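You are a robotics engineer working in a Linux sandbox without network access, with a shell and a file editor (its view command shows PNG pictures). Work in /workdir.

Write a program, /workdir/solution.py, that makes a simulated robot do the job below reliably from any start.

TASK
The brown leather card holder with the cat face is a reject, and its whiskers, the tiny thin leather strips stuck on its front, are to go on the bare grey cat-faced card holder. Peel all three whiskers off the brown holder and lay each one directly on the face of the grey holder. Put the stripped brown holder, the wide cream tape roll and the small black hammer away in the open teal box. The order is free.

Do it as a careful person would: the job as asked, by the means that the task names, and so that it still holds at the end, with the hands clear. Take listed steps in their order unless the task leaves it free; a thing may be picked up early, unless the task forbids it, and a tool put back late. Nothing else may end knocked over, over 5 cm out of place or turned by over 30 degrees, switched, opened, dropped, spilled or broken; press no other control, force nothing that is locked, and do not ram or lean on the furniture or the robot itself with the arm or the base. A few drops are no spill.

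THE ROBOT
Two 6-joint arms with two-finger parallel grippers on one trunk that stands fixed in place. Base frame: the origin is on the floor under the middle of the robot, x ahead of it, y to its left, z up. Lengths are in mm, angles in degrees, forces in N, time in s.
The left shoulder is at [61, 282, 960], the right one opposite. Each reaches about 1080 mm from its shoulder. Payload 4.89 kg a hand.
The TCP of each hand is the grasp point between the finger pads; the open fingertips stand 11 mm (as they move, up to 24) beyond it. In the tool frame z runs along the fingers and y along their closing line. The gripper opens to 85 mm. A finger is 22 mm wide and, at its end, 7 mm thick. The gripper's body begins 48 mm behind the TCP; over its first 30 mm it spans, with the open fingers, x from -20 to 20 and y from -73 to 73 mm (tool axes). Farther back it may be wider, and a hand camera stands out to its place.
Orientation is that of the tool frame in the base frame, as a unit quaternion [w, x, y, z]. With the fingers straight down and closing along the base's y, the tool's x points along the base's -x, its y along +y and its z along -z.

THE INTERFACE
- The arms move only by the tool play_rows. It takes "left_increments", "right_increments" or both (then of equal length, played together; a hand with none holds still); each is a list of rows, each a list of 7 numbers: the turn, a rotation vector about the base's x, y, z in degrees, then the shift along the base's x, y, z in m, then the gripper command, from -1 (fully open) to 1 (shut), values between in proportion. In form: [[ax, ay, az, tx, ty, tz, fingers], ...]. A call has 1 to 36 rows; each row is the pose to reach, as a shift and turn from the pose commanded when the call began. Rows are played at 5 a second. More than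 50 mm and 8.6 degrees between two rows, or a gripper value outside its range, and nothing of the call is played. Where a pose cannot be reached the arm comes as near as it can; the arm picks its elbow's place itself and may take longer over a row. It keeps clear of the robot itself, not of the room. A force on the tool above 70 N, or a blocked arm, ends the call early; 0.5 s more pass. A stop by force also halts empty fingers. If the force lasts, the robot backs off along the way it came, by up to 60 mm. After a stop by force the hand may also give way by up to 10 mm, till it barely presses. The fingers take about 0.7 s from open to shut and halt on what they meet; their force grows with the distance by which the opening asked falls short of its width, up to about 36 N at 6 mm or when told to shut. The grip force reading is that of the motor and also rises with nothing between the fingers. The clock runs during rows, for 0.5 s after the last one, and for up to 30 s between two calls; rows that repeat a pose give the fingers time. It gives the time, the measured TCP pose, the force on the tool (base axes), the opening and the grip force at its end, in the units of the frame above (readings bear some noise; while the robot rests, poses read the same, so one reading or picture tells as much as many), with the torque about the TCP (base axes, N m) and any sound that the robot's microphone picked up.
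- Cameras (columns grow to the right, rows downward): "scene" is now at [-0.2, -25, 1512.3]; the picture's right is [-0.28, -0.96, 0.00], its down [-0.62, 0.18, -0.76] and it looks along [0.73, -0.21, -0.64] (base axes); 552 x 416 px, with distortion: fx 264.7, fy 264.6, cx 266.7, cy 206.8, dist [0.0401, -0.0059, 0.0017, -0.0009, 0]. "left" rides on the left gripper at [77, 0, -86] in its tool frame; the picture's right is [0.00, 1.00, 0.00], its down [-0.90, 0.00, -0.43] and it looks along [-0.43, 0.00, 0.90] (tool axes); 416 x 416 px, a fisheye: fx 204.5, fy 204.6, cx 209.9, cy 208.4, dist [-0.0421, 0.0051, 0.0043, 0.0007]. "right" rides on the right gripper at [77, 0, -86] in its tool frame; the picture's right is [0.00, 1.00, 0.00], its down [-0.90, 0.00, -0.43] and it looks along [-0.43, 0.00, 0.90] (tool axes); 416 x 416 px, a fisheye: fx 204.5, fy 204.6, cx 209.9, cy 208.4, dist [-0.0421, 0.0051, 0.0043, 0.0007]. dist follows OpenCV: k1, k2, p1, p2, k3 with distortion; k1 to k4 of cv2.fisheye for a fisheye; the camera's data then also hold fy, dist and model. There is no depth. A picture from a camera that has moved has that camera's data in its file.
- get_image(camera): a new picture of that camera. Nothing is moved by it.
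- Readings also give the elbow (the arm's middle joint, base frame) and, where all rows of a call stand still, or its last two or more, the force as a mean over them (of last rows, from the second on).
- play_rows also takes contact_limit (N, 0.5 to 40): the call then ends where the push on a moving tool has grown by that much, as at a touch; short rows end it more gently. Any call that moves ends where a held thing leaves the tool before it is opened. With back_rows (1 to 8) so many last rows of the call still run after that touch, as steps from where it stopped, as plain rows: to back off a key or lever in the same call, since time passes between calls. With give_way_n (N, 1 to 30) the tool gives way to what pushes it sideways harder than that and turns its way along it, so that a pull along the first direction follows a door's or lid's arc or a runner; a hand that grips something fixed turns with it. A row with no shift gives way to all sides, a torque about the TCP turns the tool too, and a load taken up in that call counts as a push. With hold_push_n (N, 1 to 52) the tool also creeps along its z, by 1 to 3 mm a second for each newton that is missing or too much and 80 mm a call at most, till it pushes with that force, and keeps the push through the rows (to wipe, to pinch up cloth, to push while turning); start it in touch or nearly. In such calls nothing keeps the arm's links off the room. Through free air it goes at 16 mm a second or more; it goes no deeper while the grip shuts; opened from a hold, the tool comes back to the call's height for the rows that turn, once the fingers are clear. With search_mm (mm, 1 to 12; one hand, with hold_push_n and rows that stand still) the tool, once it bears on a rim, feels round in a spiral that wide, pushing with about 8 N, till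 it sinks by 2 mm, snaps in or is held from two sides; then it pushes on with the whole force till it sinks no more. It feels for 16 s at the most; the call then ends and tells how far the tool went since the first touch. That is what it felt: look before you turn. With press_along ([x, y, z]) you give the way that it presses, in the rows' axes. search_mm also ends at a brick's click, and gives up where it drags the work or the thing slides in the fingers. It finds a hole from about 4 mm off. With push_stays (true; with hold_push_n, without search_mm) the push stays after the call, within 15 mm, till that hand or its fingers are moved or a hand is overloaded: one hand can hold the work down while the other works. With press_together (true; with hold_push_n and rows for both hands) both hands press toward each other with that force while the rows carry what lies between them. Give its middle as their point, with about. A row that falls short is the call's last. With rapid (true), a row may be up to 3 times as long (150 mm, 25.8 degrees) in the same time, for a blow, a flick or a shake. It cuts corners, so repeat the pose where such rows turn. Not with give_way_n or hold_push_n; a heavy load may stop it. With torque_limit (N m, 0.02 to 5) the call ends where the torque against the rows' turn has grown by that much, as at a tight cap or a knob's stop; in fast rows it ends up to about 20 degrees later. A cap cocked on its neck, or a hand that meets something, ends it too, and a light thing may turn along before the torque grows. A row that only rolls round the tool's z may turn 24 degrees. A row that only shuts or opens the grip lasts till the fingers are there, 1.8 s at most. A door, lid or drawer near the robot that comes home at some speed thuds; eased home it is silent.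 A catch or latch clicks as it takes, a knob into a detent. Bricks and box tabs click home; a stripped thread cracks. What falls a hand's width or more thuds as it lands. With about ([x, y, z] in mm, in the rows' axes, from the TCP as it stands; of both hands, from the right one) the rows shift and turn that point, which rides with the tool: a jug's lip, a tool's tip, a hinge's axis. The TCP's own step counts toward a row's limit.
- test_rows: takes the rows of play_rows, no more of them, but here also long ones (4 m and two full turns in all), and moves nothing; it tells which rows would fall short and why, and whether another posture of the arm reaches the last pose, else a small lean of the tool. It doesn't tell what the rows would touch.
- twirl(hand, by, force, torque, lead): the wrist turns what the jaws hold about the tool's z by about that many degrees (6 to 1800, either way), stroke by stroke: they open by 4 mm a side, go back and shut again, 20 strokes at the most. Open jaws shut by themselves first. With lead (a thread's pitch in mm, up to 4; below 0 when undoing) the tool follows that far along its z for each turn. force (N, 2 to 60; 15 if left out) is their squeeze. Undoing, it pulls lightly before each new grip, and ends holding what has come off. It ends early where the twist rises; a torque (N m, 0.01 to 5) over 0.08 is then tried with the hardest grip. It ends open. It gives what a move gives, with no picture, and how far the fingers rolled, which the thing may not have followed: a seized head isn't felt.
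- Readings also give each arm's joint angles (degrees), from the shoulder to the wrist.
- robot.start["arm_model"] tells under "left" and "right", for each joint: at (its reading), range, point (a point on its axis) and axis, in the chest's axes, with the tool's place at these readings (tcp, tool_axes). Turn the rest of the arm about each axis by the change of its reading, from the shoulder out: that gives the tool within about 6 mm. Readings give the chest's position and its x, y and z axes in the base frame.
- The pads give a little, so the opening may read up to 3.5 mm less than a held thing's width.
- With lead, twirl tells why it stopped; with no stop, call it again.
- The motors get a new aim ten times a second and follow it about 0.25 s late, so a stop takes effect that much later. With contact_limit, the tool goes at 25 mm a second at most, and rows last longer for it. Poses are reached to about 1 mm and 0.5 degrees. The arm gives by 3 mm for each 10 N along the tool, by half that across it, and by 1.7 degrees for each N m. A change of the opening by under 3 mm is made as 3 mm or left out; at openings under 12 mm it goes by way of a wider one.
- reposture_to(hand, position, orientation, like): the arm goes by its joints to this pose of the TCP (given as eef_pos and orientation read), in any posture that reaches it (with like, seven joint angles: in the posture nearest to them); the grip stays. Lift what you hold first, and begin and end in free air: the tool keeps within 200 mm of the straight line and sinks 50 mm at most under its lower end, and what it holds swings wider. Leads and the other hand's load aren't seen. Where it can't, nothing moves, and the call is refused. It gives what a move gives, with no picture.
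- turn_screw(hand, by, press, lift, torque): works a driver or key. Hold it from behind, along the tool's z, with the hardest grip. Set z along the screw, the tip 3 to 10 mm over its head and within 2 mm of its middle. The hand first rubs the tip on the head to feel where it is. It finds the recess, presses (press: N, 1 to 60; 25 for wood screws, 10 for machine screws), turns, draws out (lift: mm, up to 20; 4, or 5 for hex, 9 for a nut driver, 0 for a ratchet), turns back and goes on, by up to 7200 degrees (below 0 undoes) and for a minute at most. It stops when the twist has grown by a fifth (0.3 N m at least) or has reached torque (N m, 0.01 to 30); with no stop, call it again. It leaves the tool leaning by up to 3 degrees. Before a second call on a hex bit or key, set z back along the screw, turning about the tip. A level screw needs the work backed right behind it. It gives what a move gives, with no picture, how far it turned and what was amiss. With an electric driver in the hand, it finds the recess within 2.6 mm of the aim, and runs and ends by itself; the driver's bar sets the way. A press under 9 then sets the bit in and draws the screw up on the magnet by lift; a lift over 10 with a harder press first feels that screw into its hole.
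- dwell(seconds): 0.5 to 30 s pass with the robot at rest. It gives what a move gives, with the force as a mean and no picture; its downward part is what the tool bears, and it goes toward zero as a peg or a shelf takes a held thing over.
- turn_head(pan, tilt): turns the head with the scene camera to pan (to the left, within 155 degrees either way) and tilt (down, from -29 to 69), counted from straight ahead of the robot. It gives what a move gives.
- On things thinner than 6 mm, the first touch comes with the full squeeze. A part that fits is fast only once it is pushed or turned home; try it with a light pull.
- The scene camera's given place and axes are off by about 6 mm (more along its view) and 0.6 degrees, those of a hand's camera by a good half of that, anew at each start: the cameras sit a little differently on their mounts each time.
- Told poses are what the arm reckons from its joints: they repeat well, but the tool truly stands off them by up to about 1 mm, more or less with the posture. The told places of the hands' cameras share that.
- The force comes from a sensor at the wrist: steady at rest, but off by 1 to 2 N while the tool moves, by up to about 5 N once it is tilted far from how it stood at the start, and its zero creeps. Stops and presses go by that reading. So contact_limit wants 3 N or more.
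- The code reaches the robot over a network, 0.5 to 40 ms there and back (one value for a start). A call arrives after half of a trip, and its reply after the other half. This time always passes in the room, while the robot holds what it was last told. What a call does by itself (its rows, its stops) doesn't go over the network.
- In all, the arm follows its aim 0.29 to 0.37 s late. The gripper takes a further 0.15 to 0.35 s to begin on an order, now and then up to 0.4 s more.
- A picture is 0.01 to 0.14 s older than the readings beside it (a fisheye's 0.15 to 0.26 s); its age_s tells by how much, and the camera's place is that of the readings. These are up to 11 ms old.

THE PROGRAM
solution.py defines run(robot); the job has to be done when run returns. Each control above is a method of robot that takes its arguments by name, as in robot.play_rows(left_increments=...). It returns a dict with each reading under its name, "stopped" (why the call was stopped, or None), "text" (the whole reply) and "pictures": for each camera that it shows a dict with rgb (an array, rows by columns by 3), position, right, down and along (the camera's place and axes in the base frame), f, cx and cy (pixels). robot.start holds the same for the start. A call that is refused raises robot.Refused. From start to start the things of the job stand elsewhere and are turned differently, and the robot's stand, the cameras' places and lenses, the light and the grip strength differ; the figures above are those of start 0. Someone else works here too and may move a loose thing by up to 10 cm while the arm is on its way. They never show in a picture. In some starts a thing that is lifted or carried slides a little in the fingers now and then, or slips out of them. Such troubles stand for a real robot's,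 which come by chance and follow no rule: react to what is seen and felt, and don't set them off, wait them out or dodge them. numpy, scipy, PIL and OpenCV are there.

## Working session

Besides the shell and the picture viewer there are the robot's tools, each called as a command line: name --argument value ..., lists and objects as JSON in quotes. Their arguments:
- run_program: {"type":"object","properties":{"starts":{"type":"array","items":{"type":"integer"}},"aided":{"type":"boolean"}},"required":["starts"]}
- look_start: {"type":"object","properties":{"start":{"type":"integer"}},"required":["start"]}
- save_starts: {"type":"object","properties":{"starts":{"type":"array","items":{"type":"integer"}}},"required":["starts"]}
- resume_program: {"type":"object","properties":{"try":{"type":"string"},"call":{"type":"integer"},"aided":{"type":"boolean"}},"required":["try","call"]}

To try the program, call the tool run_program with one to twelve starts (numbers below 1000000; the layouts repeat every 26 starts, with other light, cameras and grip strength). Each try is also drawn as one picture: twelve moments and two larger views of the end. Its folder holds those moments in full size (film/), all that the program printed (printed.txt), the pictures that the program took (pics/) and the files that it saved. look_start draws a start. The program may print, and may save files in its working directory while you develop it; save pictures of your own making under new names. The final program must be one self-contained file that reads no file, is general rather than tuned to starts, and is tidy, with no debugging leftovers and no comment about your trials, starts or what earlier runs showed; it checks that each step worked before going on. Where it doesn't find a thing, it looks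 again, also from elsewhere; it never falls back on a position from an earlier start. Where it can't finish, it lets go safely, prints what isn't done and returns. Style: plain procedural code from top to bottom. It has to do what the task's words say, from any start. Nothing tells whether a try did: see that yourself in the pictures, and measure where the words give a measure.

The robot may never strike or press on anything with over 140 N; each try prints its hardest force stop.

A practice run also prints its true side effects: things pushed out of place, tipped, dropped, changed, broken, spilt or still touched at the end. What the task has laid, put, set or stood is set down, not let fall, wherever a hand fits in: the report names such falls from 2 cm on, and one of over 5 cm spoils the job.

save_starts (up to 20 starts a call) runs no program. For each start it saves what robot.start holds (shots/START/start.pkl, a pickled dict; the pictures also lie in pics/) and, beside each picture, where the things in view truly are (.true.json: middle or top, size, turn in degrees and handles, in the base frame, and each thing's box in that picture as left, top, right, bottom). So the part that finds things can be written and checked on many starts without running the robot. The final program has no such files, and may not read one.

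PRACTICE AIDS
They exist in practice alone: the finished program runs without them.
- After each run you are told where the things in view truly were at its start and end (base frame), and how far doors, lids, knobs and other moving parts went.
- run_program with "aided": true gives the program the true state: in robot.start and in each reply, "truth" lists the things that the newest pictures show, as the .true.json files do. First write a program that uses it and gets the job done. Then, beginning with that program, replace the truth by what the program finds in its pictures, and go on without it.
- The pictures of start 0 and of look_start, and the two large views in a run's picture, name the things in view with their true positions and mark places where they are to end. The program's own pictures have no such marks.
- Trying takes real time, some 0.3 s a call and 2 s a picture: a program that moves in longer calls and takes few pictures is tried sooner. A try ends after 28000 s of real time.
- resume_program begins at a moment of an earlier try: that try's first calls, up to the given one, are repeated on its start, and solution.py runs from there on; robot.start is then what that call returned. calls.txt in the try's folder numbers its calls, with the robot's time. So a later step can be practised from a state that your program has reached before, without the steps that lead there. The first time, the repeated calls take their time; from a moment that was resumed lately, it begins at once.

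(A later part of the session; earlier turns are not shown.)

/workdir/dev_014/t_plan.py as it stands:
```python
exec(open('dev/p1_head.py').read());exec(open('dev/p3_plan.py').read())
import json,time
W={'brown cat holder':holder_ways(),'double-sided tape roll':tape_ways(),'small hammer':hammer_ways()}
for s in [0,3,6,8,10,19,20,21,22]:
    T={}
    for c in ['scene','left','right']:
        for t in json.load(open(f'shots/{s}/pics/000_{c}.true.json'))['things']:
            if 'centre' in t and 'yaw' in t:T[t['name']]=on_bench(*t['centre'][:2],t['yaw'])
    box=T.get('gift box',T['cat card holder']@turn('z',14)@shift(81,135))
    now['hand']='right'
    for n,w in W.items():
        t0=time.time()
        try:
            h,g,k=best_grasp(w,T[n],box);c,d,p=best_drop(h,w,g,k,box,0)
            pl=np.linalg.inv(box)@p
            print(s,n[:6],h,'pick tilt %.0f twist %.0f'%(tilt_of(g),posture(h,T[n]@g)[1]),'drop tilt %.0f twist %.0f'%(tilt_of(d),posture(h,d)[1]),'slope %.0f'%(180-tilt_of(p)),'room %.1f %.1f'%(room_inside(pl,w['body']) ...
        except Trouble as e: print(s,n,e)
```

```bash
cd /workdir && cat dev/p2b_find.py && cat dev/d9_debug.py && cat dev/ed.py && cat dev/x_len.py
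```

```text
# ---------------------------------------------------------------- finding things by their outlines

def outline(corners, cue, closed=True):
    """Points along an anticlockwise outline, as rows of place, outward normal and colour cue."""
    corners = np.array(corners, float)
    rows = []
    for a, b in zip(corners, np.roll(corners, -1, 0) if closed else corners[1:]):
        count, along = max(round(np.linalg.norm(b - a) / 3.0), 1), unit(b - a)
        rows += [(*(a + (b - a) * (i + 0.5) / count), along[1], -along[0], *cue) for i in range(count)]
    return np.array(rows)


def circle(radius):
    angles = np.radians(np.arange(0.0, 360.0, 7.5))
    return radius * np.stack([np.cos(angles), np.sin(angles)], 1)


def mirrored(corners):
    return corners + [(-x, y) for x, y in corners[::-1]]


# A cue weighs the logarithms of red, green and blue; it is higher inside the outline than outside.
REDDER, DULLER, DARKER = (6.5, -6.5, 0.0), (2.7, -4.0, -1.4), (-0.7, -0.7, -0.7)
CREAMIER, LESS_TEAL = (11.0, 0.0, -8.5), (12.0, -6.0, -6.0)
POCKET = mirrored([(50, -36.5), (50, 22), (10, 21), (7, 14.5), (2, 12.5)])
EARS = mirrored([(50, 22), (50, 27), (39, 37), (28, 33), (12, 36)])

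# For each thing: the height of its outline, the turn after which it looks the same, and the outline.
SHAPES = {
    "brown holder": (2.5, 360, np.r_[outline(POCKET, REDDER), outline(EARS, DULLER, closed=False)]),
    "grey holder": (2.5, 360, outline([(50, -36.5)] + EARS + [(-50, -36.5)], DULLER)),
    "tape roll": (TAPE_HEIGHT, 1, np.r_[outline(circle(TAPE_OUTER), CREAMIER), outline(circle(TAPE_INNER)[::-1], CREAMIER)]),
    "hammer": (8.0, 360, outline([(-80, -27.5), (-63, -27.5), (-63, -6), (79, -7), (79, 7), (-63, 6), (-63, 27.5),
                                  (-80, 27.5)], DARKER)),
    "box": (BOX_RIM, 90, outline(mirrored([(63, -63), (63, 63)]), LESS_TEAL)),
}
SURE = {"brown holder": 0.76, "grey holder": 0.8, "tape roll": 0.62, "hammer": 0.8, "box": 0.72}   # match to be trusted


def likely_poses(view, name, centre, radius):
    """The few poses around a centre at which the thing's outline matches the picture's edges best."""
    height, symmetry, rows = SHAPES[name]
    rows = rows[::2]
    cell = max(1.5, (camera_pose(view)[2, 3] - BENCH - height) / 120.0)
    rim, side = int(np.hypot(rows[:, 0], rows[:, 1]).max() / cell) + 1, 2 * int(radius / cell) + 1
    points = grid(shift(*centre + height * UP), *[(side // 2 + rim) * cell] * 2, cell)
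    level, seen = top_down(view, points, "level")
    cues, kinds = np.unique(rows[:, 4:], axis=0, return_inverse=True)
    facing = {}
    for kind, cue in enumerate(cues.astype(np.float32)):
        down_y, down_x = np.gradient(-4.0 * cv2.GaussianBlur(level @ cue, (0, 0), 1.3))
        steep = np.hypot(down_x, down_y) + 1e-6
        for way, (x, y) in enumerate(circle(1.0)[::2].astype(np.float32)):
            facing[kind, way] = np.where(seen, (x * down_x + y * down_y) * np.tanh(steep) / steep, np.float32(0.3))
    best, best_yaw = np.full((side, side), -np.inf), np.zeros((side, side))
    for yaw in np.arange(0.0, symmetry, 5.0):
        spots = np.round(rows[:, :2] @ turn("z", yaw)[:2, :2].T / cell).astype(int) + rim
        ways = np.round((np.degrees(np.arctan2(rows[:, 3], rows[:, 2])) + yaw) / 15.0).astype(int) % 24
        score = np.zeros((side, side), np.float32)
        for (x, y), kind, way in zip(spots, kinds.ravel(), ways):
            score += facing[kind, way][y:y + side, x:x + side]
        best_yaw[score > best] = yaw
        best = np.maximum(best, score)
    poses = []
    for _ in range(40):
        y, x = np.unravel_index(np.argmax(best), best.shape)
        poses.append(shift(*points[y + rim, x + rim] - height * UP) @ turn("z", best_yaw[y, x]))
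        cv2.circle(best, (int(x), int(y)), round(20 / cell), -len(rows), -1)
    return list(itertools.islice((pose for pose in poses if has_its_colours(view, name, pose)), 4)) or poses[:1]


def fit_outline(view, name, pose):
    """Slides and turns the outline onto the picture's edges; gives the pose and how well they match (up to 1)."""
    height, symmetry, rows = SHAPES[name]
    offsets = np.arange(-60, 61) * 0.25
    span = round((1.2 + 0.005 * np.linalg.norm(camera_pose(view)[:3, 3] - pose[:3, 3])) / 0.25)
    lever = np.radians(rows[:, 0] * rows[:, 3] - rows[:, 1] * rows[:, 2])
    across = np.insert(rows[:, None, :2] + offsets[:, None] * rows[:, None, 2:4], 2, height, axis=-1)
    for pace in (2.0, 0.7, 0.25):
        level, seen = top_down(view, carry(pose, across), "level")
        profile = np.sum(level * rows[:, None, 4:], -1)
        seen = np.roll(seen, span, 1) & np.roll(seen, -span, 1)
        steps = seen * (np.roll(profile, span, 1) - np.roll(profile, -span, 1))
        steps[:, :span] = steps[:, -span:] = 0.0
        paces = pace * np.arange(-3, 4)
        moves = np.array(list(itertools.product(paces, paces, 0.8 * paces if symmetry > 1 else [0.0])))
        slid = np.clip(np.round(moves @ np.c_[rows[:, 2:4], lever].T / 0.25).astype(int) + 60, 0, 120)
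        met = steps[np.arange(len(rows)), slid]
        best = np.argmax(np.sum(met / (2.0 + np.abs(met)), 1))
        pose = pose @ shift(*moves[best, :2]) @ turn("z", moves[best, 2])
    match = np.tanh(met[best]).sum() / max(seen[:, 60].sum(), 0.7 * len(rows))
    return pose, match if has_its_colours(view, name, pose) else 0.0


def has_its_colours(view, name, pose):
    """Tells the brown holder from the grey one, the hammer from shapes on the tan floor, the box by its walls."""
    if name.endswith("holder"):
        level, seen = top_down(view, grid(pose @ shift(0.0, -8.0, FACE), 44, 20, 4.0), "level")
        return seen.any() and (np.median(redness(level)[seen]) > 0.22) == (name == "brown holder")
    if name == "hammer":
        level, seen = top_down(view, grid(pose @ shift(-25.0), 70, 40, 4.0), "level")
        return seen.any() and np.percentile((level[..., 0] - level[..., 2])[seen], 25) < 0.15
    if name == "box":
        level, seen = top_down(view, grid(raised(pose, BOX_RIM), 52, 52, 4.0), "level")
        inside = redness(level)[seen]
        if len(inside) < 50 or np.percentile(inside, 6) < max(np.median(inside) - 0.35, -0.13):
            return False
        walls = [pose @ turn("z", side) @ shift(BOX_OUTER, 0.0, 55.0) @ turn("y", 90) for side in range(0, 360, 90)]
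        facing = [grid(wall, 36, 54, 9.0) for wall in walls if (camera_pose(view)[:3, 3] - wall[:3, 3]) @ wall[:3, 2] > 30.0]
        if facing:
            level, seen = top_down(view, np.array(facing), "level")
            return seen.sum() < 20 or np.median(redness(level)[seen]) < -0.27
    return True


def redness(level):
    return level[..., 0] - level[..., 1]


def spot(view, name, centre, radius):
    """The best match for a thing within a radius of a point of the surface it lies on."""
    return max((fit_outline(view, name, pose) for pose in likely_poses(view, name, centre, radius)),
               key=lambda fit: fit[1])


# ---------------------------------------------------------------- finding whiskers

STRIP_CELL = 0.5
STRIP = np.array([(x, 0.0, 0.0) for x in np.linspace(-WHISKER_LENGTH / 2, WHISKER_LENGTH / 2, 9)])
NOSE = np.c_[circle(4.5)[::6] + (0.0, -7.5), np.full(8, FACE)]


def disc(diameter):
    return cv2.getStructuringElement(cv2.MORPH_ELLIPSE, (2 * round(diameter / STRIP_CELL / 2) + 1,) * 2)


def holders_out():
    return [now[name] for name in ("brown holder", "grey holder") if name not in now["stowed"]]


def strips(evidence, points, least):
    """The whisker-long streaks in a map of evidence (0 to 1) over a grid of points, the clearest first."""
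    evidence, found = evidence.astype(np.float32), []
    half = round(11.0 / STRIP_CELL)
    lines = np.zeros((18, 2 * half + 1, 2 * half + 1), np.float32)
    for line, end in zip(lines, np.round(half * np.array([turn("z", 10 * i)[:2, 0] for i in range(18)])).astype(int)):
        cv2.line(line, (half - end).tolist(), (half + end).tolist(), 1.0)
    for _ in range(6):
        widened = cv2.dilate(evidence, disc(2.0))
        scores = np.array([cv2.filter2D(widened, -1, line / line.sum(), borderType=cv2.BORDER_CONSTANT) for line in lines])
        way, y, x = np.unravel_index(np.argmax(scores), scores.shape)
        if scores[way, y, x] < least:
            break
        pose = shift(*points[y, x]) @ turn("z", 10 * way)
        for _ in range(3):
            along, across = np.abs(places_in(pose, points))
            near = (along < 16.0) & (across < 4.5)
            weights = evidence[near] ** 2 + 1e-9
            axis = np.linalg.eigh(np.cov(points[near, :2].T, aweights=weights))[1][:, 1]
            pose = shift(*np.average(points[near], 0, weights)) @ turn("z", np.degrees(np.arctan2(axis[1], axis[0])))
        if evidence[(along > 19.0) & (along < 30.0) & (across < 4.5)].sum() < 0.5 * evidence[near].sum():
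            found.append(pose)
        evidence[near] = 0.0
    return found


def red_streaks(level):
    """Evidence for thin things that are redder than their ground, away from the bench's edge and the tan floor."""
    red = cv2.GaussianBlur(redness(level), (0, 0), 1.0)
    ground = cv2.blur(cv2.morphologyEx(red, cv2.MORPH_OPEN, disc(8.0)), (9, 9))
    floor = (level[..., 1] - level[..., 2] > np.maximum(red + 0.12, 0.27)).astype(np.uint8)
    floor = cv2.dilate(cv2.erode(floor, disc(6.0)), disc(44.0))
    return np.clip((red - np.maximum(ground + 0.05, 0.1)) / 0.12, 0.0, 1.0) * (floor == 0)


def stuck_whiskers(sightings):
    """The whiskers on the brown holder, in its frame. Brown on brown, they show by their dark flanks alone."""
    points = grid(shift(0.0, -8.0, FACE), 64, 44, STRIP_CELL)
    x, y = np.abs(points[..., 0]), points[..., 1]
    plain = (x < 44.0) & (y > -30.5) & (y < 18.5) & (np.hypot(x, y - 21.5) > 11.5)
    beyond = (x > 51.0) | (y < -38.0) | (y > 23.0) | (np.hypot(x, y - 22.5) < 7.0)
    streaks = []
    for view, pose in sightings:
        level, seen = top_down(view, carry(pose, points), "level")
        dark = cv2.morphologyEx(cv2.GaussianBlur(level[..., :2].mean(-1), (0, 0), 0.7), cv2.MORPH_BLACKHAT, disc(3.0))
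        flanks = np.clip((dark - np.median(dark[plain]) * 2.0) / 0.08, 0.0, 1.0)
        streaks.append(cv2.dilate(seen * (flanks * plain + red_streaks(level) * beyond), disc(2.0)))
    return strips(np.mean(streaks, 0), points, 0.68)


def loose_whiskers(view, frame, points):
    """The whiskers that stand out by their colour on a grid of points, both in the given frame."""
    level, seen = top_down(view, carry(frame, points), "level")
    return strips(red_streaks(level) * seen, points, 0.5)


import pickle, time, traceback
_log = open("log.txt", "w")
def _say(*a):
    print("%6.1f" % now["reading"]["time_s"], *a, file=_log, flush=True)
def _who():
    return "/".join(f.name for f in traceback.extract_stack()[:-2] if f.name in globals() and f.name[0] != "_" and f.name not in ("run", "attempt", "go", "move"))[-60:]
def _p(p): return "(%.1f %.1f %.1f y%.0f)" % (*p[:3, 3], yaw_of(p))
_play, _look, _spot, _fit, _strips, _still, _run, _recover, _cal = play, look, spot, fit_outline, strips, still_there, run, recover, calibrate
def play(hand, poses, **o):
    s = _play(hand, poses, **o); r = now["reading"]
    _say("play", hand, _who(), len(poses), o or "", r[hand + "_eef_pos"], "goal", np.round(poses[-1][:3, 3], 1).tolist(), "tilt %.0f" % tilt_of(poses[-1]), "F", r[hand + "_wrist_force"], "T", r[hand + "_wrist_torque"], "w", r[hand + "_width"], (s or "")[:60], [l for l in r["text"].splitlines() if "sound" in l or "hear" in l] or "")
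    return s
def look():
    hand = now["hand"]; r = now["robot"].get_image(camera=hand); now["n"] = now.get("n", 0) + 1
    now["views"].append(as_view(hand, r["pictures"][hand]))
    tag = "%02d_%s" % (now["n"], _who().replace("/", "-")[-40:])
    pickle.dump({"pic": r["pictures"][hand], "truth": r.get("truth"), "hand": hand, "tool": tool(hand), "width": opening(hand), "now": {k: v for k, v in now.items() if k in SHAPES or k == "mount"}}, open(tag + ".pkl", "wb"))
    _say("LOOK", tag, [(t["name"][:9], t.get("centre"), t.get("yaw"), t.get("tilt")) for t in r.get("truth") or [] if any(w in t["name"] for w in ("holder", "whisker", "tape roll", "hammer", "gift")) and "centre" in t])
    return now["views"][-1]
def spot(view, name, centre, radius):
    p, m = _spot(view, name, centre, radius); _say("  spot", name, _p(p), "%.2f" % m); return p, m
def strips(e, p, l):
    f = _strips(e, p, l); _say("  strips", [_p(x) for x in f]); return f
def still_there(name, view, slack):
    b = now[name]; m = _fit(view, name, b)[1]; s = _still(name, view, slack); _say("  still", name, _p(b), _p(now[name]), "%.2f" % m, s); return s
def recover(t):
    _say("TROUBLE", t); _recover(t)
def calibrate(views):
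    ok = _cal(views); m = now["mount"][views[0]["camera"]]; _say("  calibrate", ok, np.round(m[:3, 3], 1), np.round(Rotation.from_matrix(m[:3, :3]).as_rotvec(degrees=True), 2)); return ok
def run(robot):
    try: _run(robot)
    except Exception: print(traceback.format_exc()[-900:]); _say(traceback.format_exc())
    print("end %.0f s" % now["reading"]["time_s"])
def sub(f,a,b):
    f='/workdir/dev/'+f; s=open(f).read(); assert s.count(a)==1,(f,a,s.count(a)); open(f,'w').write(s.replace(a,b))
def between(f,a,b,new):
    f='/workdir/dev/'+f; s=open(f).read(); i=s.index(a); j=s.index(b,i) if b else len(s); open(f,'w').write(s[:i]+new+s[j:])
P1,P2A,P2B,P3,P4,D9='p1_head.py','p2a_cam.py','p2b_find.py','p3_plan.py','p4_job.py','d9_debug.py'

def snap(tag):
    hand = now["hand"]; r = now["robot"].get_image(camera=hand); now["n"] = now.get("n", 0) + 1
    for t in r["truth"]:
        for k, n in (("brown holder", "brown cat holder"), ("grey holder", "cat card holder")):
            if t["name"] == n: now[k] = on_bench(*t["centre"][:2], t["yaw"])
    now["views"].append(as_view(hand, r["pictures"][hand]))
    if tag: pickle.dump({"pic": r["pictures"][hand], "truth": r.get("truth"), "hand": hand, "tool": tool(hand), "width": opening(hand), "now": {k: v for k, v in now.items() if k in SHAPES or k == "mount"}}, open("%02d_%s.pkl" % (now["n"], tag), "wb"))
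    return [t for t in r["truth"] if "whisker" in t["name"]]
def run(robot):
    now.clear()
    now.update(robot=robot, reading=robot.start, bench=shift(z=BENCH), mount={}, surveys={}, failed=[], stowed=[])
    now.update(aim={hand: tool(hand) for hand in HANDS}, width=dict.fromkeys(HANDS, OPEN))
    now.update(origin=None, searches=0, stripped=False)
    now["views"] = [as_view(camera, picture) for camera, picture in robot.start["pictures"].items()]
    get_bearings(); hand = now["hand"]
    seed = int(now["box"][0, 3] * 100); rng = np.random.default_rng(seed)
    def as_pose(t): return shift(*t["centre"][:2], BENCH + FACE * (relief(np.array([t["centre"]]))[0] > 0)) @ turn("z", t["yaw"])
    def soles(p, inner, outer, tip): return carry(p, np.array([(x, s * y, tip) for x in np.linspace(-11, 11, 12) for y in np.linspace(inner, outer, 6) for s in (1, -1)]))
    def rest(p, inner, outer, tip, ws, m):
        q = soles(p, inner, outer, tip); return (BENCH + relief(q, ws, m) - q[..., 2]).max(-1)
    WIDE = 34.0; stats = []
    for trial in range(20):
        H = now["brown holder"]
        travel(hand, viewpoint(H[:3, 3], 125, yaw_of(now["aim"][hand]) + 180, 0), 60.0, lowest=LOW)
        found = [t for t in snap("top" if trial % 4 == 0 else None) if t["centre"][2] > 745]; H = now["brown holder"]; B = np.linalg.inv(H)
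        if not found: print("none"); break
        t = found[trial % len(found)]; w = as_pose(t); others = [as_pose(o) for o in found if o is not t]
        cmd = (0.0, 21.0)[trial % 2]; lift = (0.0, 0.8)[trial // 2 % 2]
        P = np.array([w @ pinch(0, y, f, 0, 0, WIDE, 0) for y in range(-7, 8) for f in (90, -90)]); tip = fingertip(WIDE)
        c = np.repeat(0.3 * np.abs(np.arange(-7, 8)), 2) + 5 * np.maximum(rest(P, 12, 24.5, tip, others, 1.5), 0)
        k = cheapest(hand, P, c, "w"); pick = P[k]; grasp = np.linalg.inv(w) @ pick
        out = "B(%.0f %.0f y%.0f)t%d %s c%.0f l%.1f y%d" % (*carry(B, np.array([t["centre"]]))[0, :2], (t["yaw"] - yaw_of(H) + 90) % 180 - 90, t["tilt"], t["name"][:2], cmd, lift, k // 2 - 7)
        travel(hand, raised(pick, 7), WIDE, lowest=LOW, step=25.0, settle=1)
        touch(hand, raised(pick, -8)); z = tool(hand)[2, 3] - pick[2, 3]
        go(hand, raised(now["aim"][hand], 0.7 + lift)); set_fingers(hand, cmd); out += " z%.1f w%.1f g%.0f" % (z, opening(hand), now["reading"][hand + "_grip_force"])
        base = now["aim"][hand]
        s = go(hand, raised(base, 10), step=2.5) or go(hand, raised(base, 28), shift(0, 30, 28) @ base, raised(base, 28), settle=6)
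        ok = not s and opening(hand) > 22; out += " w%.1f" % opening(hand)
        if ok:
            for _ in range(300):
                place = H @ shift(rng.uniform(-36, 36), rng.uniform(-22, 10), FACE) @ turn("z", rng.uniform(0, 360)); drop = place @ grasp
                if inside_face(B @ place) > 1 and reachable(hand, drop, 8) and abs(posture(hand, drop)[1] - posture(hand, base)[1]) < 70 and room_outside(drop, WIDE) > 10 and rest(drop, 0, 24.5, tip, others, 3) < 3: break
            else: drop = pick
            go(hand, raised(drop, 28), raised(drop, 7), step=25.0, settle=1); out += " w%.1f" % opening(hand); ok = opening(hand) > 22
            touch(hand, raised(drop, -4)); go(hand, raised(now["aim"][hand], 0.8))
        set_fingers(hand, WIDE); go(hand, raised(now["aim"][hand], 12), step=4)
        _say("TRIAL", out, ok); stats.append(ok)
        if not ok: print(trial, out, (s or "")[:60])
    print("ok", sum(stats), "of", len(stats))
```

```bash
cd /workdir && cat dev/p2a_cam.py && ls runs && ls dev && cat dev/t_wh5.py && diff <(sed -n '/^def whisker_grasp/,/^def whisker_place/p' dev_014/p3_plan.py) /dev/null | head -40
```

```text
# ---------------------------------------------------------------- cameras

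def as_view(camera, picture):
    """A picture with its camera's told pose and a mask of the pixels that show the room."""
    told = shift(*picture["position"])
    told[:3, :3] = Rotation.from_matrix(np.stack([picture["right"], picture["down"], picture["along"]], 1)).as_matrix()
    rgb = np.asarray(picture["rgb"], np.float32)
    clear = np.ones(rgb.shape[:2], np.uint8)
    if camera in HANDS:
        clear[:] = 0
        cv2.circle(clear, (round(picture["cx"]), round(picture["cy"])), round(0.49 * len(clear)), 1, -1)
    view = dict(camera=camera, told=told, rgb=rgb, level=cv2.GaussianBlur(np.log(rgb + 6.0), (0, 0), 0.6), clear=clear, fisheye=picture["model"] == "fisheye",
                focal=np.array([picture["f"], picture["fy"]]), middle=np.array([picture["cx"], picture["cy"]]),
                bend=np.asarray(picture["dist"], float))
    if camera in HANDS:
        hide_own_hand(view)
    return view


def hide_own_hand(view):
    width = opening(view["camera"])
    tip, half = fingertip(width), width / 2
    outline = [(-11, half - 1, tip + 1), (11, half - 1, tip + 1), (11, half + 9, tip + 1), (11, half + 15, tip - 34),
               (14, half + 34, tip - 50), (14, 76, -90), (30, 0, -75), (30, 0, -58), (20, max(half - 8, 0), tip - 50),
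               (-11, half - 1, tip - 40)]
    for side in (1, -1):
        corners = np.array(outline) * (1, side, 1)
        edge = np.concatenate([np.linspace(a, b, 8) for a, b in zip(corners, np.roll(corners, -1, 0))])
        hull = pixels(view, carry(tool(view["camera"]), edge))
        cv2.fillPoly(view["clear"], [np.round(hull).astype(np.int32)], 0)
    view["clear"][round(0.77 * len(view["clear"])):] = 0
    view["clear"] = cv2.erode(view["clear"], np.ones((9, 9), np.uint8))


def camera_pose(view, mount=None):
    """Where the camera truly stood: its told pose, corrected by how it sits on its mount."""
    return view["told"] @ (now["mount"].get(view["camera"], np.eye(4)) if mount is None else mount)


def pixels(view, points):
    pose, k = camera_pose(view), view["bend"]
    local = (points - pose[:3, 3]) @ pose[:3, :3]
    x, y, z = local[..., 0], local[..., 1], local[..., 2]
    if view["fisheye"]:
        off = np.hypot(x, y) + 1e-9
        angle = np.arctan2(off, z)
        t = angle * angle
        scale = angle * (1 + t * (k[0] + t * (k[1] + t * (k[2] + t * k[3])))) / off
        flat = np.stack([x * scale, y * scale], -1)
    else:
        z = np.maximum(z, 0.4 * np.hypot(x, y) + 1e-9)
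        x, y = x / z, y / z
        t = x * x + y * y
        scale = 1 + t * (k[0] + t * (k[1] + t * k[4]))
        flat = np.stack([x * scale + 2 * k[2] * x * y + k[3] * (t + 2 * x * x),
                         y * scale + k[2] * (t + 2 * y * y) + 2 * k[3] * x * y], -1)
    return flat * view["focal"] + view["middle"]


def sample(image, spots, border=cv2.BORDER_CONSTANT):
    """The image's values at these pixel places, whatever the shape of their array."""
    flat = spots.reshape(-1, 2).astype(np.float32)
    padded = np.concatenate([flat, np.zeros((-len(flat) % 1024, 2), np.float32)]).reshape(-1, 1024, 2)
    values = cv2.remap(image, padded, None, cv2.INTER_LINEAR, borderMode=border)
    return values.reshape(-1, *image.shape[2:])[:len(flat)].reshape(*spots.shape[:-1], *image.shape[2:])


def grid(frame, half_x, half_y, cell):
    """Points that cover a frame's plane, rows along its y and columns along its x."""
    xs, ys = (np.arange(-round(half / cell), round(half / cell) + 1) * cell for half in (half_x, half_y))
    return frame[:3, 3] + xs[None, :, None] * frame[:3, 0] + ys[:, None, None] * frame[:3, 1]


def top_down(view, points, layer="rgb"):
    """The picture redrawn on a grid of points, and which of them it shows."""
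    spots = pixels(view, points)
    return sample(view[layer], spots), sample(view["clear"], spots) > 0


def contrast(rgb):
    """Fine detail of a picture as 8-bit grey, whatever the light on it."""
    level = cv2.GaussianBlur(np.log(rgb[..., 0] + 8.0), (0, 0), 1.0)
    return np.clip(128 + 250 * (level - cv2.GaussianBlur(level, (0, 0), 8.0)), 0, 255).astype(np.uint8)


def shared_marks(first, second):
    """Marks on the bench that two views both show, as the points where each of them sees them."""
    eyes = [camera_pose(view)[:3, 3] for view in (first, second)]
    points = grid(shift(*((eyes[0] + eyes[1]) / 2)[:2], BENCH), 280, 280, 1.25)
    (a, seen_a), (b, seen_b) = top_down(first, points), top_down(second, points)
    usable = seen_a & seen_b
    for eye in eyes:
        usable &= np.linalg.norm(points - eye, axis=-1) < 2.2 * (eye[2] - BENCH)
    usable = cv2.erode(usable.astype(np.uint8), np.ones((19, 19), np.uint8))
    a, b = contrast(a), contrast(b)
    here = cv2.goodFeaturesToTrack(a, 250, 0.05, 8, mask=usable, blockSize=7)
    if here is None:
        return np.zeros((0, 3)), np.zeros((0, 3))
    there, found, misfit = cv2.calcOpticalFlowPyrLK(a, b, here, None, winSize=(19, 19), maxLevel=2)
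    back = cv2.calcOpticalFlowPyrLK(b, a, there, None, winSize=(19, 19), maxLevel=2)[0]
    good = ((found[:, 0] > 0) & (misfit[:, 0] < 22) & (np.linalg.norm(back - here, axis=-1)[:, 0] < 0.5)
            & (np.linalg.norm(there - here, axis=-1)[:, 0] < 18))
    return [points[0, 0] + 1.25 * np.pad(spots[good, 0], ((0, 0), (0, 1))) for spots in (here, there)]


def as_mount(numbers):
    mount = shift(*numbers[:3])
    mount[:3, :3] = Rotation.from_rotvec(numbers[3:], degrees=True).as_matrix()
    return mount


def calibrate(views):
    """Finds how a hand's camera sits on its mount, so that its views agree on the marks of the bench."""
    numbers, camera = np.zeros(6), views[0]["camera"]
    for slack in (3.0, 0.8):
        rays = [(view, (marks - camera_pose(view)[:3, 3]) @ camera_pose(view)[:3, :3])
                for pair in itertools.combinations(views, 2) for view, marks in zip(pair, shared_marks(*pair))]

        def gaps(numbers):
            ends = []
            for view, local in rays:
                pose = camera_pose(view, as_mount(numbers))
                down = local @ pose[:3, :3].T
                ends.append(pose[:2, 3] + down[:, :2] * (BENCH - pose[2, 3]) / down[:, 2:])
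            return np.concatenate(ends[::2]) - np.concatenate(ends[1::2])

        def misfits(numbers):
            gap = gaps(numbers)
            damped = gap / np.sqrt(1.0 + np.sum(gap ** 2, 1, keepdims=True) / slack ** 2)
            return np.r_[damped.ravel(), numbers / (2.5, 2.5, 5.0, 0.3, 0.3, 0.3)]

        numbers = least_squares(misfits, numbers).x
        now["mount"][camera] = as_mount(numbers)
    return np.sum(np.linalg.norm(gaps(numbers), axis=1) < 1.2) >= 60
003_start0
004_start0
005_start0
006_start0
007_start20
007_start8
008_start18
009_start0
009_start20
009_start3
010_start0
010_start20
010_start3
011_start0
012_start1
012_start10
012_start11
012_start12
012_start13
012_start14
012_start2
012_start4
012_start5
012_start6
012_start7
012_start9
013_start10
013_start13
013_start14
013_start6
014_start0
014_start11
014_start12
014_start5
014_start7
014_start9
015_start1
015_start14
015_start2
015_start5
015_start6
015_start9
016_start1
016_start14
016_start6
base.py
build.sh
cam.py
d9_debug.py
e1.py
e2.py
e3.py
e4.py
e5.py
ed.py
layouts.pk
lib.py
mont.py
old_truthjob.py
p1_head.py
p2a_cam.py
p2b_find.py
p3_plan.py
p4_job.py
show.py
slips.py
t_band.py
t_box.py
t_box2.py
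t_cal.py
t_cal2.py
t_col.py
t_cover.py
t_crop.py
t_find.py
t_flip.py
t_grey.py
t_inbox.py
t_inhand.py
t_kin.py
t_nose.py
t_plan.py
t_prof.py
t_shape.py
t_start.py
t_tall.py
t_wh.py
t_wh2.py
t_wh3.py
t_wh4.py
t_wh5.py
x_chaos.py
x_grip.py
x_head.py
x_len.py
x_probe.py
exec(open('/workdir/dev/lib.py').read())
now['stowed']=[]
G=pickle.load(open('/tmp/brown_groups.pkl','rb')); E=[]; ims=[]
_s=strips
def strips(e,p,l):
    ims.append((np.clip(e,0,1)*255).astype(np.uint8)[::-1]); return _s(e,p,l)
for run,n,S,mount,T in G:
    now['mount']=mount; W=stuck_whiskers(S)
    for p,tilt in T:
        w=min(W,key=lambda w:apart(w,p),default=None)
        if w is None or apart(w,p)>9: print('missed',run,n,p[:2,3].round(),tilt); continue
        d=np.linalg.inv(p)@w; s=np.sign(p[0,0]); E.append((p[0,3],p[1,3],s*d[0,3],s*d[1,3],(yaw_of(d)+90)%180-90))
    for w in W:
        if min(apart(w,p) for p,_ in T)>9: print('extra',run,n,w[:2,3].round())
E=np.array(E)
for nm,m in (('w1',np.hypot(E[:,0]-27,E[:,1]+18)<3),('w2',np.hypot(E[:,0]+25,E[:,1]+17)<3),('w3',np.hypot(E[:,0]+25,E[:,1]-3)<3),('all',E[:,0]<999)):
    print(nm,m.sum(),'mean',E[m,2:].mean(0),'sd',E[m,2:].std(0),'max',np.abs(E[m,2:]).max(0))
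tile(ims[::3][:12],4,sc=1.3)
1,19d0
< def whisker_grasp(hand, base, whiskers, others):
<     """The whisker that is best taken first, and the grasp on it, with the fingers on level ground.
< 
<     A whisker is curved and rolls out of pads that span all of it, so it is taken by one half.
<     """
<     placed = [now[base] @ whisker for whisker in whiskers + others]
<     options, poses, costs = [], [], []
<     for index, whisker in enumerate(placed[:len(whiskers)]):
<         crowd = points_of(placed[:index] + placed[index + 1:]) + in_the_way(whisker)
<         for x, flip in itertools.product(range(-18, 19), (0, 180)):
<             options.append((index, pinch(x, 0.0, flip, 0.0, 0.0, NARROW, 0.0)))
<             poses.append(whisker @ options[-1][1])
<             gap, lip = (gaps_to(poses[-1], points, *FOOTPRINT) for points in (crowd, carry(now[base], LIP)))
<             costs.append(0.12 * (abs(x) - 9.0) ** 2 + 2.0 * max(3.0 - gap, 0.0) + 20.0 * np.clip(2.0 - gap, 0.0, 2.0)
<                          + max(4.0 - lip, 0.0) + sum(12.0 * (apart(poses[-1], failed) < 6.0) for failed in now["failed"]))
<     return options[cheapest(hand, np.array(poses), np.array(costs), "a whisker")]
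< 
< 
< def whisker_place(hand, grasp, laid):
```

```bash
cd /workdir && grep TRIAL runs/016_start*/log.txt | cut -c1-150 | sed 's/runs.016_start//' | head -70; cat dev/lib.py | head -40; cat dev/t_plan.py
```

```text
1/log.txt:  62.1 TRIAL B(28 -19 y48)t0 cr c0 l0.0 y0 z-1.4 w25.9 g33 w25.9 w25.9 True
1/log.txt:  85.3 TRIAL B(-25 3 y-22)t0 br c21 l0.0 y6 z-0.9 w25.9 g19 w25.9 w25.9 True
1/log.txt: 107.7 TRIAL B(-25 -18 y22)t0 br c0 l0.8 y0 z-0.7 w25.9 g33 w25.9 w25.9 True
1/log.txt: 130.6 TRIAL B(23 -17 y9)t0 cr c21 l0.8 y-4 z-1.1 w25.9 g22 w25.9 w25.9 True
1/log.txt: 152.9 TRIAL B(32 4 y13)t0 br c0 l0.0 y0 z-1.2 w25.9 g33 w25.9 w25.9 True
1/log.txt: 174.7 TRIAL B(-15 -5 y44)t0 br c21 l0.0 y7 z-1.1 w25.9 g20 w25.9 w25.9 True
1/log.txt: 198.5 TRIAL B(29 -15 y15)t0 cr c0 l0.8 y-3 z-1.1 w25.9 g33 w25.9 w25.9 True
1/log.txt: 216.2 TRIAL B(-25 8 y42)t8 br c21 l0.8 y2 z1.4 w20.8 g0 w20.8 False
1/log.txt: 237.0 TRIAL B(-6 4 y54)t0 br c0 l0.0 y0 z0.7 w25.9 g33 w25.9 w25.9 True
1/log.txt: 259.7 TRIAL B(35 -8 y63)t0 cr c21 l0.0 y-3 z-1.0 w25.9 g20 w25.9 w25.9 True
1/log.txt: 275.1 TRIAL B(-25 8 y41)t17 br c0 l0.8 y0 z1.3 w0.0 g23 w0.0 False
1/log.txt: 296.6 TRIAL B(-29 -23 y29)t0 br c21 l0.8 y0 z-1.3 w25.9 g22 w25.9 w25.9 True
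1/log.txt: 320.8 TRIAL B(24 5 y88)t0 cr c0 l0.0 y0 z-1.3 w25.9 g33 w25.9 w25.9 True
1/log.txt: 337.9 TRIAL B(-25 8 y42)t17 br c21 l0.0 y0 z1.2 w20.8 g0 w20.8 False
1/log.txt: 359.6 TRIAL B(-4 -20 y35)t0 br c0 l0.8 y0 z-1.3 w25.9 g33 w25.9 w25.9 True
1/log.txt: 383.6 TRIAL B(33 11 y42)t5 cr c21 l0.8 y0 z-1.3 w25.9 g22 w25.9 w25.9 True
1/log.txt: 399.2 TRIAL B(-25 8 y41)t17 br c0 l0.0 y0 z1.1 w0.0 g23 w0.0 False
1/log.txt: 421.8 TRIAL B(-8 -16 y3)t0 br c21 l0.0 y0 z-1.0 w25.9 g22 w25.9 w25.9 True
1/log.txt: 445.1 TRIAL B(35 -6 y-12)t0 cr c0 l0.8 y0 z-1.3 w25.9 g33 w25.9 w25.9 True
1/log.txt: 462.7 TRIAL B(-25 8 y42)t17 br c21 l0.8 y0 z1.2 w20.8 g0 w20.8 False
14/log.txt:  61.8 TRIAL B(27 -18 y48)t0 cr c0 l0.0 y0 z-0.5 w25.9 g40 w25.9 w25.9 True
14/log.txt:  84.6 TRIAL B(-25 2 y-22)t0 br c21 l0.0 y6 z0.1 w25.9 g19 w25.9 w25.9 True
14/log.txt: 107.5 TRIAL B(-25 -17 y22)t0 br c0 l0.8 y0 z-0.5 w25.9 g40 w25.9 w25.9 True
14/log.txt: 131.3 TRIAL B(20 -23 y3)t0 cr c21 l0.8 y-1 z-0.6 w25.9 g19 w25.9 w25.9 True
14/log.txt: 154.4 TRIAL B(29 -4 y8)t0 br c0 l0.0 y0 z-0.8 w25.9 g40 w25.9 w25.9 True
14/log.txt: 178.1 TRIAL B(-18 -11 y81)t0 br c21 l0.0 y0 z-0.6 w25.9 g18 w25.9 w25.9 True
14/log.txt: 200.9 TRIAL B(18 -23 y3)t0 cr c0 l0.8 y-1 z-0.5 w25.9 g40 w25.9 w25.9 True
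14/log.txt: 219.6 TRIAL B(35 5 y-59)t0 br c21 l0.8 y0 z1.6 w20.8 g0 w20.8 False
14/log.txt: 241.8 TRIAL B(-6 -2 y16)t29 br c0 l0.0 y3 z-0.7 w25.9 g40 w25.9 w25.9 True
14/log.txt: 266.0 TRIAL B(-33 7 y58)t7 cr c21 l0.0 y0 z1.6 w25.9 g19 w25.9 w25.9 True
14/log.txt: 284.8 TRIAL B(35 5 y-59)t0 br c0 l0.8 y3 z1.4 w2.9 g34 w3.1 False
14/log.txt: 306.7 TRIAL B(25 -26 y-3)t0 br c21 l0.8 y0 z-0.7 w25.9 g19 w25.9 w25.9 True
14/log.txt: 328.7 TRIAL B(-21 -14 y-9)t0 cr c0 l0.0 y0 z0.3 w25.6 g40 w25.6 w25.6 True
14/log.txt: 349.4 TRIAL B(39 14 y-12)t6 br c21 l0.0 y1 z1.4 w18.8 g0 w22.1 w22.1 True
14/log.txt: 371.8 TRIAL B(33 -12 y-29)t0 br c0 l0.8 y0 z-0.4 w25.9 g40 w25.9 w25.9 True
14/log.txt: 395.4 TRIAL B(-15 -3 y4)t0 cr c21 l0.8 y0 z-0.2 w25.9 g19 w25.9 w25.9 True
14/log.txt: 420.2 TRIAL B(43 14 y-10)t5 br c0 l0.0 y6 z1.3 w25.6 g40 w25.6 w25.6 True
14/log.txt: 438.5 TRIAL B(20 3 y-53)t0 br c21 l0.0 y0 z1.7 w21.1 g0 w21.1 False
14/log.txt: 456.7 TRIAL B(-20 0 y57)t0 cr c0 l0.8 y-3 z1.9 w0.0 g29 w0.0 False
14/log.txt: 473.0 TRIAL B(-35 5 y65)t0 br c21 l0.8 y0 z1.4 w21.6 g0 w21.6 False
6/log.txt:  60.4 TRIAL B(27 -18 y48)t0 cr c0 l0.0 y0 z-0.3 w26.0 g26 w26.0 w26.0 True
6/log.txt:  85.4 TRIAL B(-25 3 y-22)t0 br c21 l0.0 y6 z0.5 w26.0 g18 w26.0 w26.0 True
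6/log.txt: 107.5 TRIAL B(-26 -18 y22)t0 br c0 l0.8 y3 z0.2 w26.0 g26 w26.0 w26.0 True
6/log.txt: 131.6 TRIAL B(22 -18 y-72)t0 cr c21 l0.8 y0 z-0.4 w26.0 g18 w26.0 w26.0 True
6/log.txt: 156.0 TRIAL B(-22 1 y3)t0 br c0 l0.0 y0 z0.7 w26.0 g26 w26.0 w26.0 True
6/log.txt: 179.1 TRIAL B(-29 -20 y15)t0 br c21 l0.0 y0 z-0.3 w26.0 g18 w26.0 w26.0 True
6/log.txt: 201.1 TRIAL B(18 -14 y83)t0 cr c0 l0.8 y0 z-0.4 w26.0 g26 w26.0 w26.0 True
6/log.txt: 219.0 TRIAL B(-32 6 y41)t0 br c21 l0.8 y0 z1.9 w20.8 g0 w20.8 False
6/log.txt: 233.4 TRIAL B(3 4 y72)t3 br c0 l0.0 y0 z1.9 w0.0 g16 w0.0 False
6/log.txt: 255.1 TRIAL B(25 -14 y60)t0 cr c21 l0.0 y-2 z-0.2 w26.0 g17 w26.0 w26.0 True
6/log.txt: 272.5 TRIAL B(-35 3 y40)t0 br c0 l0.8 y0 z1.5 w3.1 g21 w3.1 False
6/log.txt: 289.5 TRIAL B(7 20 y60)t16 br c21 l0.8 y2 z-0.4 w20.8 g0 w20.8 False
6/log.txt: 311.6 TRIAL B(12 -17 y52)t0 cr c0 l0.0 y0 z-0.5 w26.0 g26 w26.0 w26.0 True
6/log.txt: 334.3 TRIAL B(-49 -3 y45)t11 br c21 l0.0 y0 z0.2 w26.0 g19 w26.0 w26.0 True
6/log.txt: 349.7 TRIAL B(8 22 y59)t15 br c0 l0.8 y5 z-0.3 w0.0 g15 w0.0 False
6/log.txt: 374.6 TRIAL B(20 -15 y-2)t0 cr c21 l0.8 y0 z0.7 w25.6 g17 w25.6 w25.6 True
6/log.txt: 396.7 TRIAL B(-19 -10 y31)t0 br c0 l0.0 y0 z0.5 w26.0 g25 w26.0 w26.0 True
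6/log.txt: 414.1 TRIAL B(10 31 y57)t0 br c21 l0.0 y0 z6.4 w21.2 g0 w21.2 False
6/log.txt: 435.9 TRIAL B(19 -21 y59)t0 cr c0 l0.8 y0 z-0.4 w26.0 g26 w26.0 w26.0 True
6/log.txt: 458.9 TRIAL B(-18 -19 y7)t0 br c21 l0.8 y-1 z0.5 w26.0 g18 w26.0 w26.0 True
import glob,pickle,time,json,os,sys
for f in sorted(glob.glob('/workdir/dev/p[1234]*.py')): exec(open(f).read())
now['mount']={}
NAMES={'brown':'brown cat holder','grey':'cat card holder','tape':'double-sided tape roll','hammer':'small hammer','box':'gift box'}
def load(f):
    d=pickle.load(open(f,'rb')); h=d['hand']
    if h in HANDS:
        q=Rotation.from_matrix(d['tool'][:3,:3]).as_quat()
        now['reading']={h+'_eef_pos':d['tool'][:3,3],h+'_orientation':[q[3],*q[:3]],h+'_width':d['width']}
    v=as_view(h,d['pic']); v['truth']=d['truth']; v['file']=f; v['tool']=d['tool']; return v
def truth(v,k):
    for t in v['truth'] or []:
        if t['name']==NAMES[k]: return on_bench(*t.get('centre',t.get('top'))[:2],t['yaw'])
def bgr(im,gain=1): return np.ascontiguousarray(np.clip(im*gain,0,255).astype(np.uint8)[...,::-1])
def tile(ims,cols,out='v.png',sc=1):
    ims=[cv2.resize(i if i.ndim==3 else cv2.cvtColor(i,cv2.COLOR_GRAY2BGR),None,fx=sc,fy=sc,interpolation=cv2.INTER_CUBIC) for i in ims]
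    H=max(i.shape[0] for i in ims);W=max(i.shape[1] for i in ims)
    ims=[cv2.copyMakeBorder(i,0,H-i.shape[0],0,W-i.shape[1],0) for i in ims]
    while len(ims)%cols: ims.append(ims[0]*0)
    cv2.imwrite(out,cv2.vconcat([cv2.hconcat(ims[i:i+cols]) for i in range(0,len(ims),cols)]))
np.set_printoptions(precision=2,suppress=True,linewidth=160)
def start_views(s):
    d=pickle.load(open(f'/workdir/shots/{s}/start.pkl','rb')); now['reading']=d
    T={}
    for c in ['scene','left','right']:
        for t in json.load(open(f'/workdir/shots/{s}/pics/000_{c}.true.json'))['things']:
            for k,n in NAMES.items():
                if t['name']==n: T[k]=on_bench(*t.get('centre',t.get('top'))[:2],t['yaw'])
    return [as_view(c,d['pictures'][c]) for c in ('scene','left','right')],T
FULL={'brown':'brown holder','grey':'grey holder','tape':'tape roll','hammer':'hammer','box':'box'}
def err(p,T,name):
    sym=SHAPES[name][1]
    return apart(p,T), 0 if sym==1 else (yaw_of(p)-yaw_of(T)+sym/2)%sym-sym/2
exec(open('/workdir/dev/lib.py').read())
now.update({"brown holder":on_bench(609,114,-45),"grey holder":on_bench(720,-13,-59),"box":on_bench(873,25,-45),"stowed":[],"failed":[],"bench":shift(z=BENCH),"aim":{"right":shift(600,50,900)@pointing_down(0)}})
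def W(x,y,a,z=FACE): return shift(x,y,z)@turn('z',a)
def show(ws):
    t=time.time(); i,g,r=whisker_grasp('right','brown holder',ws,[])
    tip=(g@shift(0,0,fingertip(NARROW)))[:3,3]
    print(i,'tip',tip[:2].round(1),'tilt %.0f rise %.1f cost %.1f %.2fs'%(tilt_of(g),r,now['cost'],time.time()-t)); return i
ws=[W(27,-18,48),W(-26,-18,22),W(-23,2,-22)]
while ws: ws.pop(show(ws))
for w in [W(1,1,140),W(6,-1,116),W(4,-3,119),W(0,-7,0),W(0,15,0),W(20,18,30),W(56,-10,90,0),W(60,-10,90,0),W(63,-10,90,0),W(58,-10,45,0),W(52,-10,0),W(48,-10,90),W(0,28,0,0)]:
    print(w[:2,3],int(yaw_of(w)),end=' '); show([w])
```

```bash
cd /workdir && grep -E "^ *(4[5-9]|5[0-9]|6[0-2])\.[0-9] play" runs/016_start14/log.txt | sed -E 's/play (right|left) //; s/tilt 0 //; s/T \[[^]]*\]//' | cut -c1-170; grep -E "^ *(9[0-9]|10[0-7])\.[0-9] play" runs/016_start14/log.txt | sed -E 's/play (right|left) //; s/tilt 0 //; s/T \[[^]]*\]//' | cut -c1-170
```

```text
  45.5 touch 11 {'contact_limit': 3.0} [509.4, -23.8, 777.4] goal [509.0, -24.0, 769.9] F [-0.4, -0.2, 1.5]  w 34.4 stopped in row 9 (right hand): the force on the tool c
  46.4  1  [509.3, -23.8, 777.4] goal [509.4, -23.8, 778.1] F [-0.3, 0.0, 1.1]  w 34.4  
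  48.9 set_fingers 6  [509.5, -23.8, 778.3] goal [509.4, -23.8, 778.1] F [0.1, -0.2, 0.9]  w 25.9  
  50.5  5  [509.0, -23.9, 787.7] goal [509.4, -23.8, 788.1] F [-0.2, 0.1, -0.1]  w 25.9  
  53.0  9  [509.1, -24.2, 805.8] goal [509.4, -23.8, 806.1] F [-0.5, 0.2, 0.5]  w 25.9  
  55.2  8  [501.5, -22.0, 785.1] goal [502.2, -21.8, 784.9] F [-0.6, -0.2, 0.7]  w 25.9  
  57.2 touch 8 {'contact_limit': 3.0} [501.6, -22.1, 777.9] goal [502.2, -21.8, 773.9] F [-0.2, 0.2, 1.7]  w 25.9 stopped in row 7 (right hand): the force on the tool cha
  58.0  1  [501.4, -22.1, 779.0] goal [501.6, -22.1, 778.7] F [-0.3, 0.1, 0.8]  w 25.9  
  60.3 set_fingers 6  [501.4, -22.1, 779.0] goal [501.6, -22.1, 778.7] F [-0.1, 0.1, 0.6]  w 34.0  
  61.8  4  [501.4, -22.2, 790.8] goal [501.6, -22.1, 790.7] F [0.0, 0.1, -0.2]  w 34.0  
  62.6 travel 1  [501.6, -22.1, 805.4] goal [501.6, -22.1, 805.0] F [-0.1, 0.1, -0.1]  w 34.0  
  91.2 touch 11 {'contact_limit': 3.0} [473.0, 14.1, 777.4] goal [473.0, 14.0, 769.9] F [-0.5, -0.3, 1.9]  w 34.0 stopped in row 8 (right hand): the force on the tool cha
  92.1  1  [472.8, 13.9, 778.8] goal [473.0, 14.1, 778.9] tilt 1 F [-0.3, 0.0, 0.9]  w 34.0  
  94.3 set_fingers 6  [472.8, 14.0, 778.9] goal [473.0, 14.1, 778.9] tilt 1 F [-0.3, 0.2, 0.9]  w 25.9  
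  96.0  5  [473.1, 13.9, 788.9] goal [473.0, 14.1, 788.9] tilt 1 F [-0.6, -0.1, -0.1]  w 25.9  
  98.5  9  [472.2, 14.1, 807.1] goal [473.0, 14.1, 806.9] tilt 1 F [0.3, 0.2, 0.2]  w 25.9  
 101.1  10  [482.2, 12.7, 784.9] goal [482.5, 12.9, 784.9] F [-0.9, -0.4, 1.0]  w 25.9  
 103.1 touch 8 {'contact_limit': 3.0} [482.1, 12.9, 778.4] goal [482.5, 12.9, 773.9] F [0.0, -0.2, 0.8]  w 25.9 stopped in row 7 (right hand): the force on the tool chang
 104.0  1  [482.1, 12.9, 778.5] goal [482.1, 12.9, 779.2] F [-0.1, -0.2, 0.9]  w 25.9  
 106.0 set_fingers 6  [482.1, 12.9, 778.6] goal [482.1, 12.9, 779.2] F [-0.5, -0.3, 0.5]  w 34.0  
 107.5  4  [482.2, 12.7, 790.7] goal [482.1, 12.9, 791.2] F [-0.6, 0.1, -0.1]  w 34.0  
```

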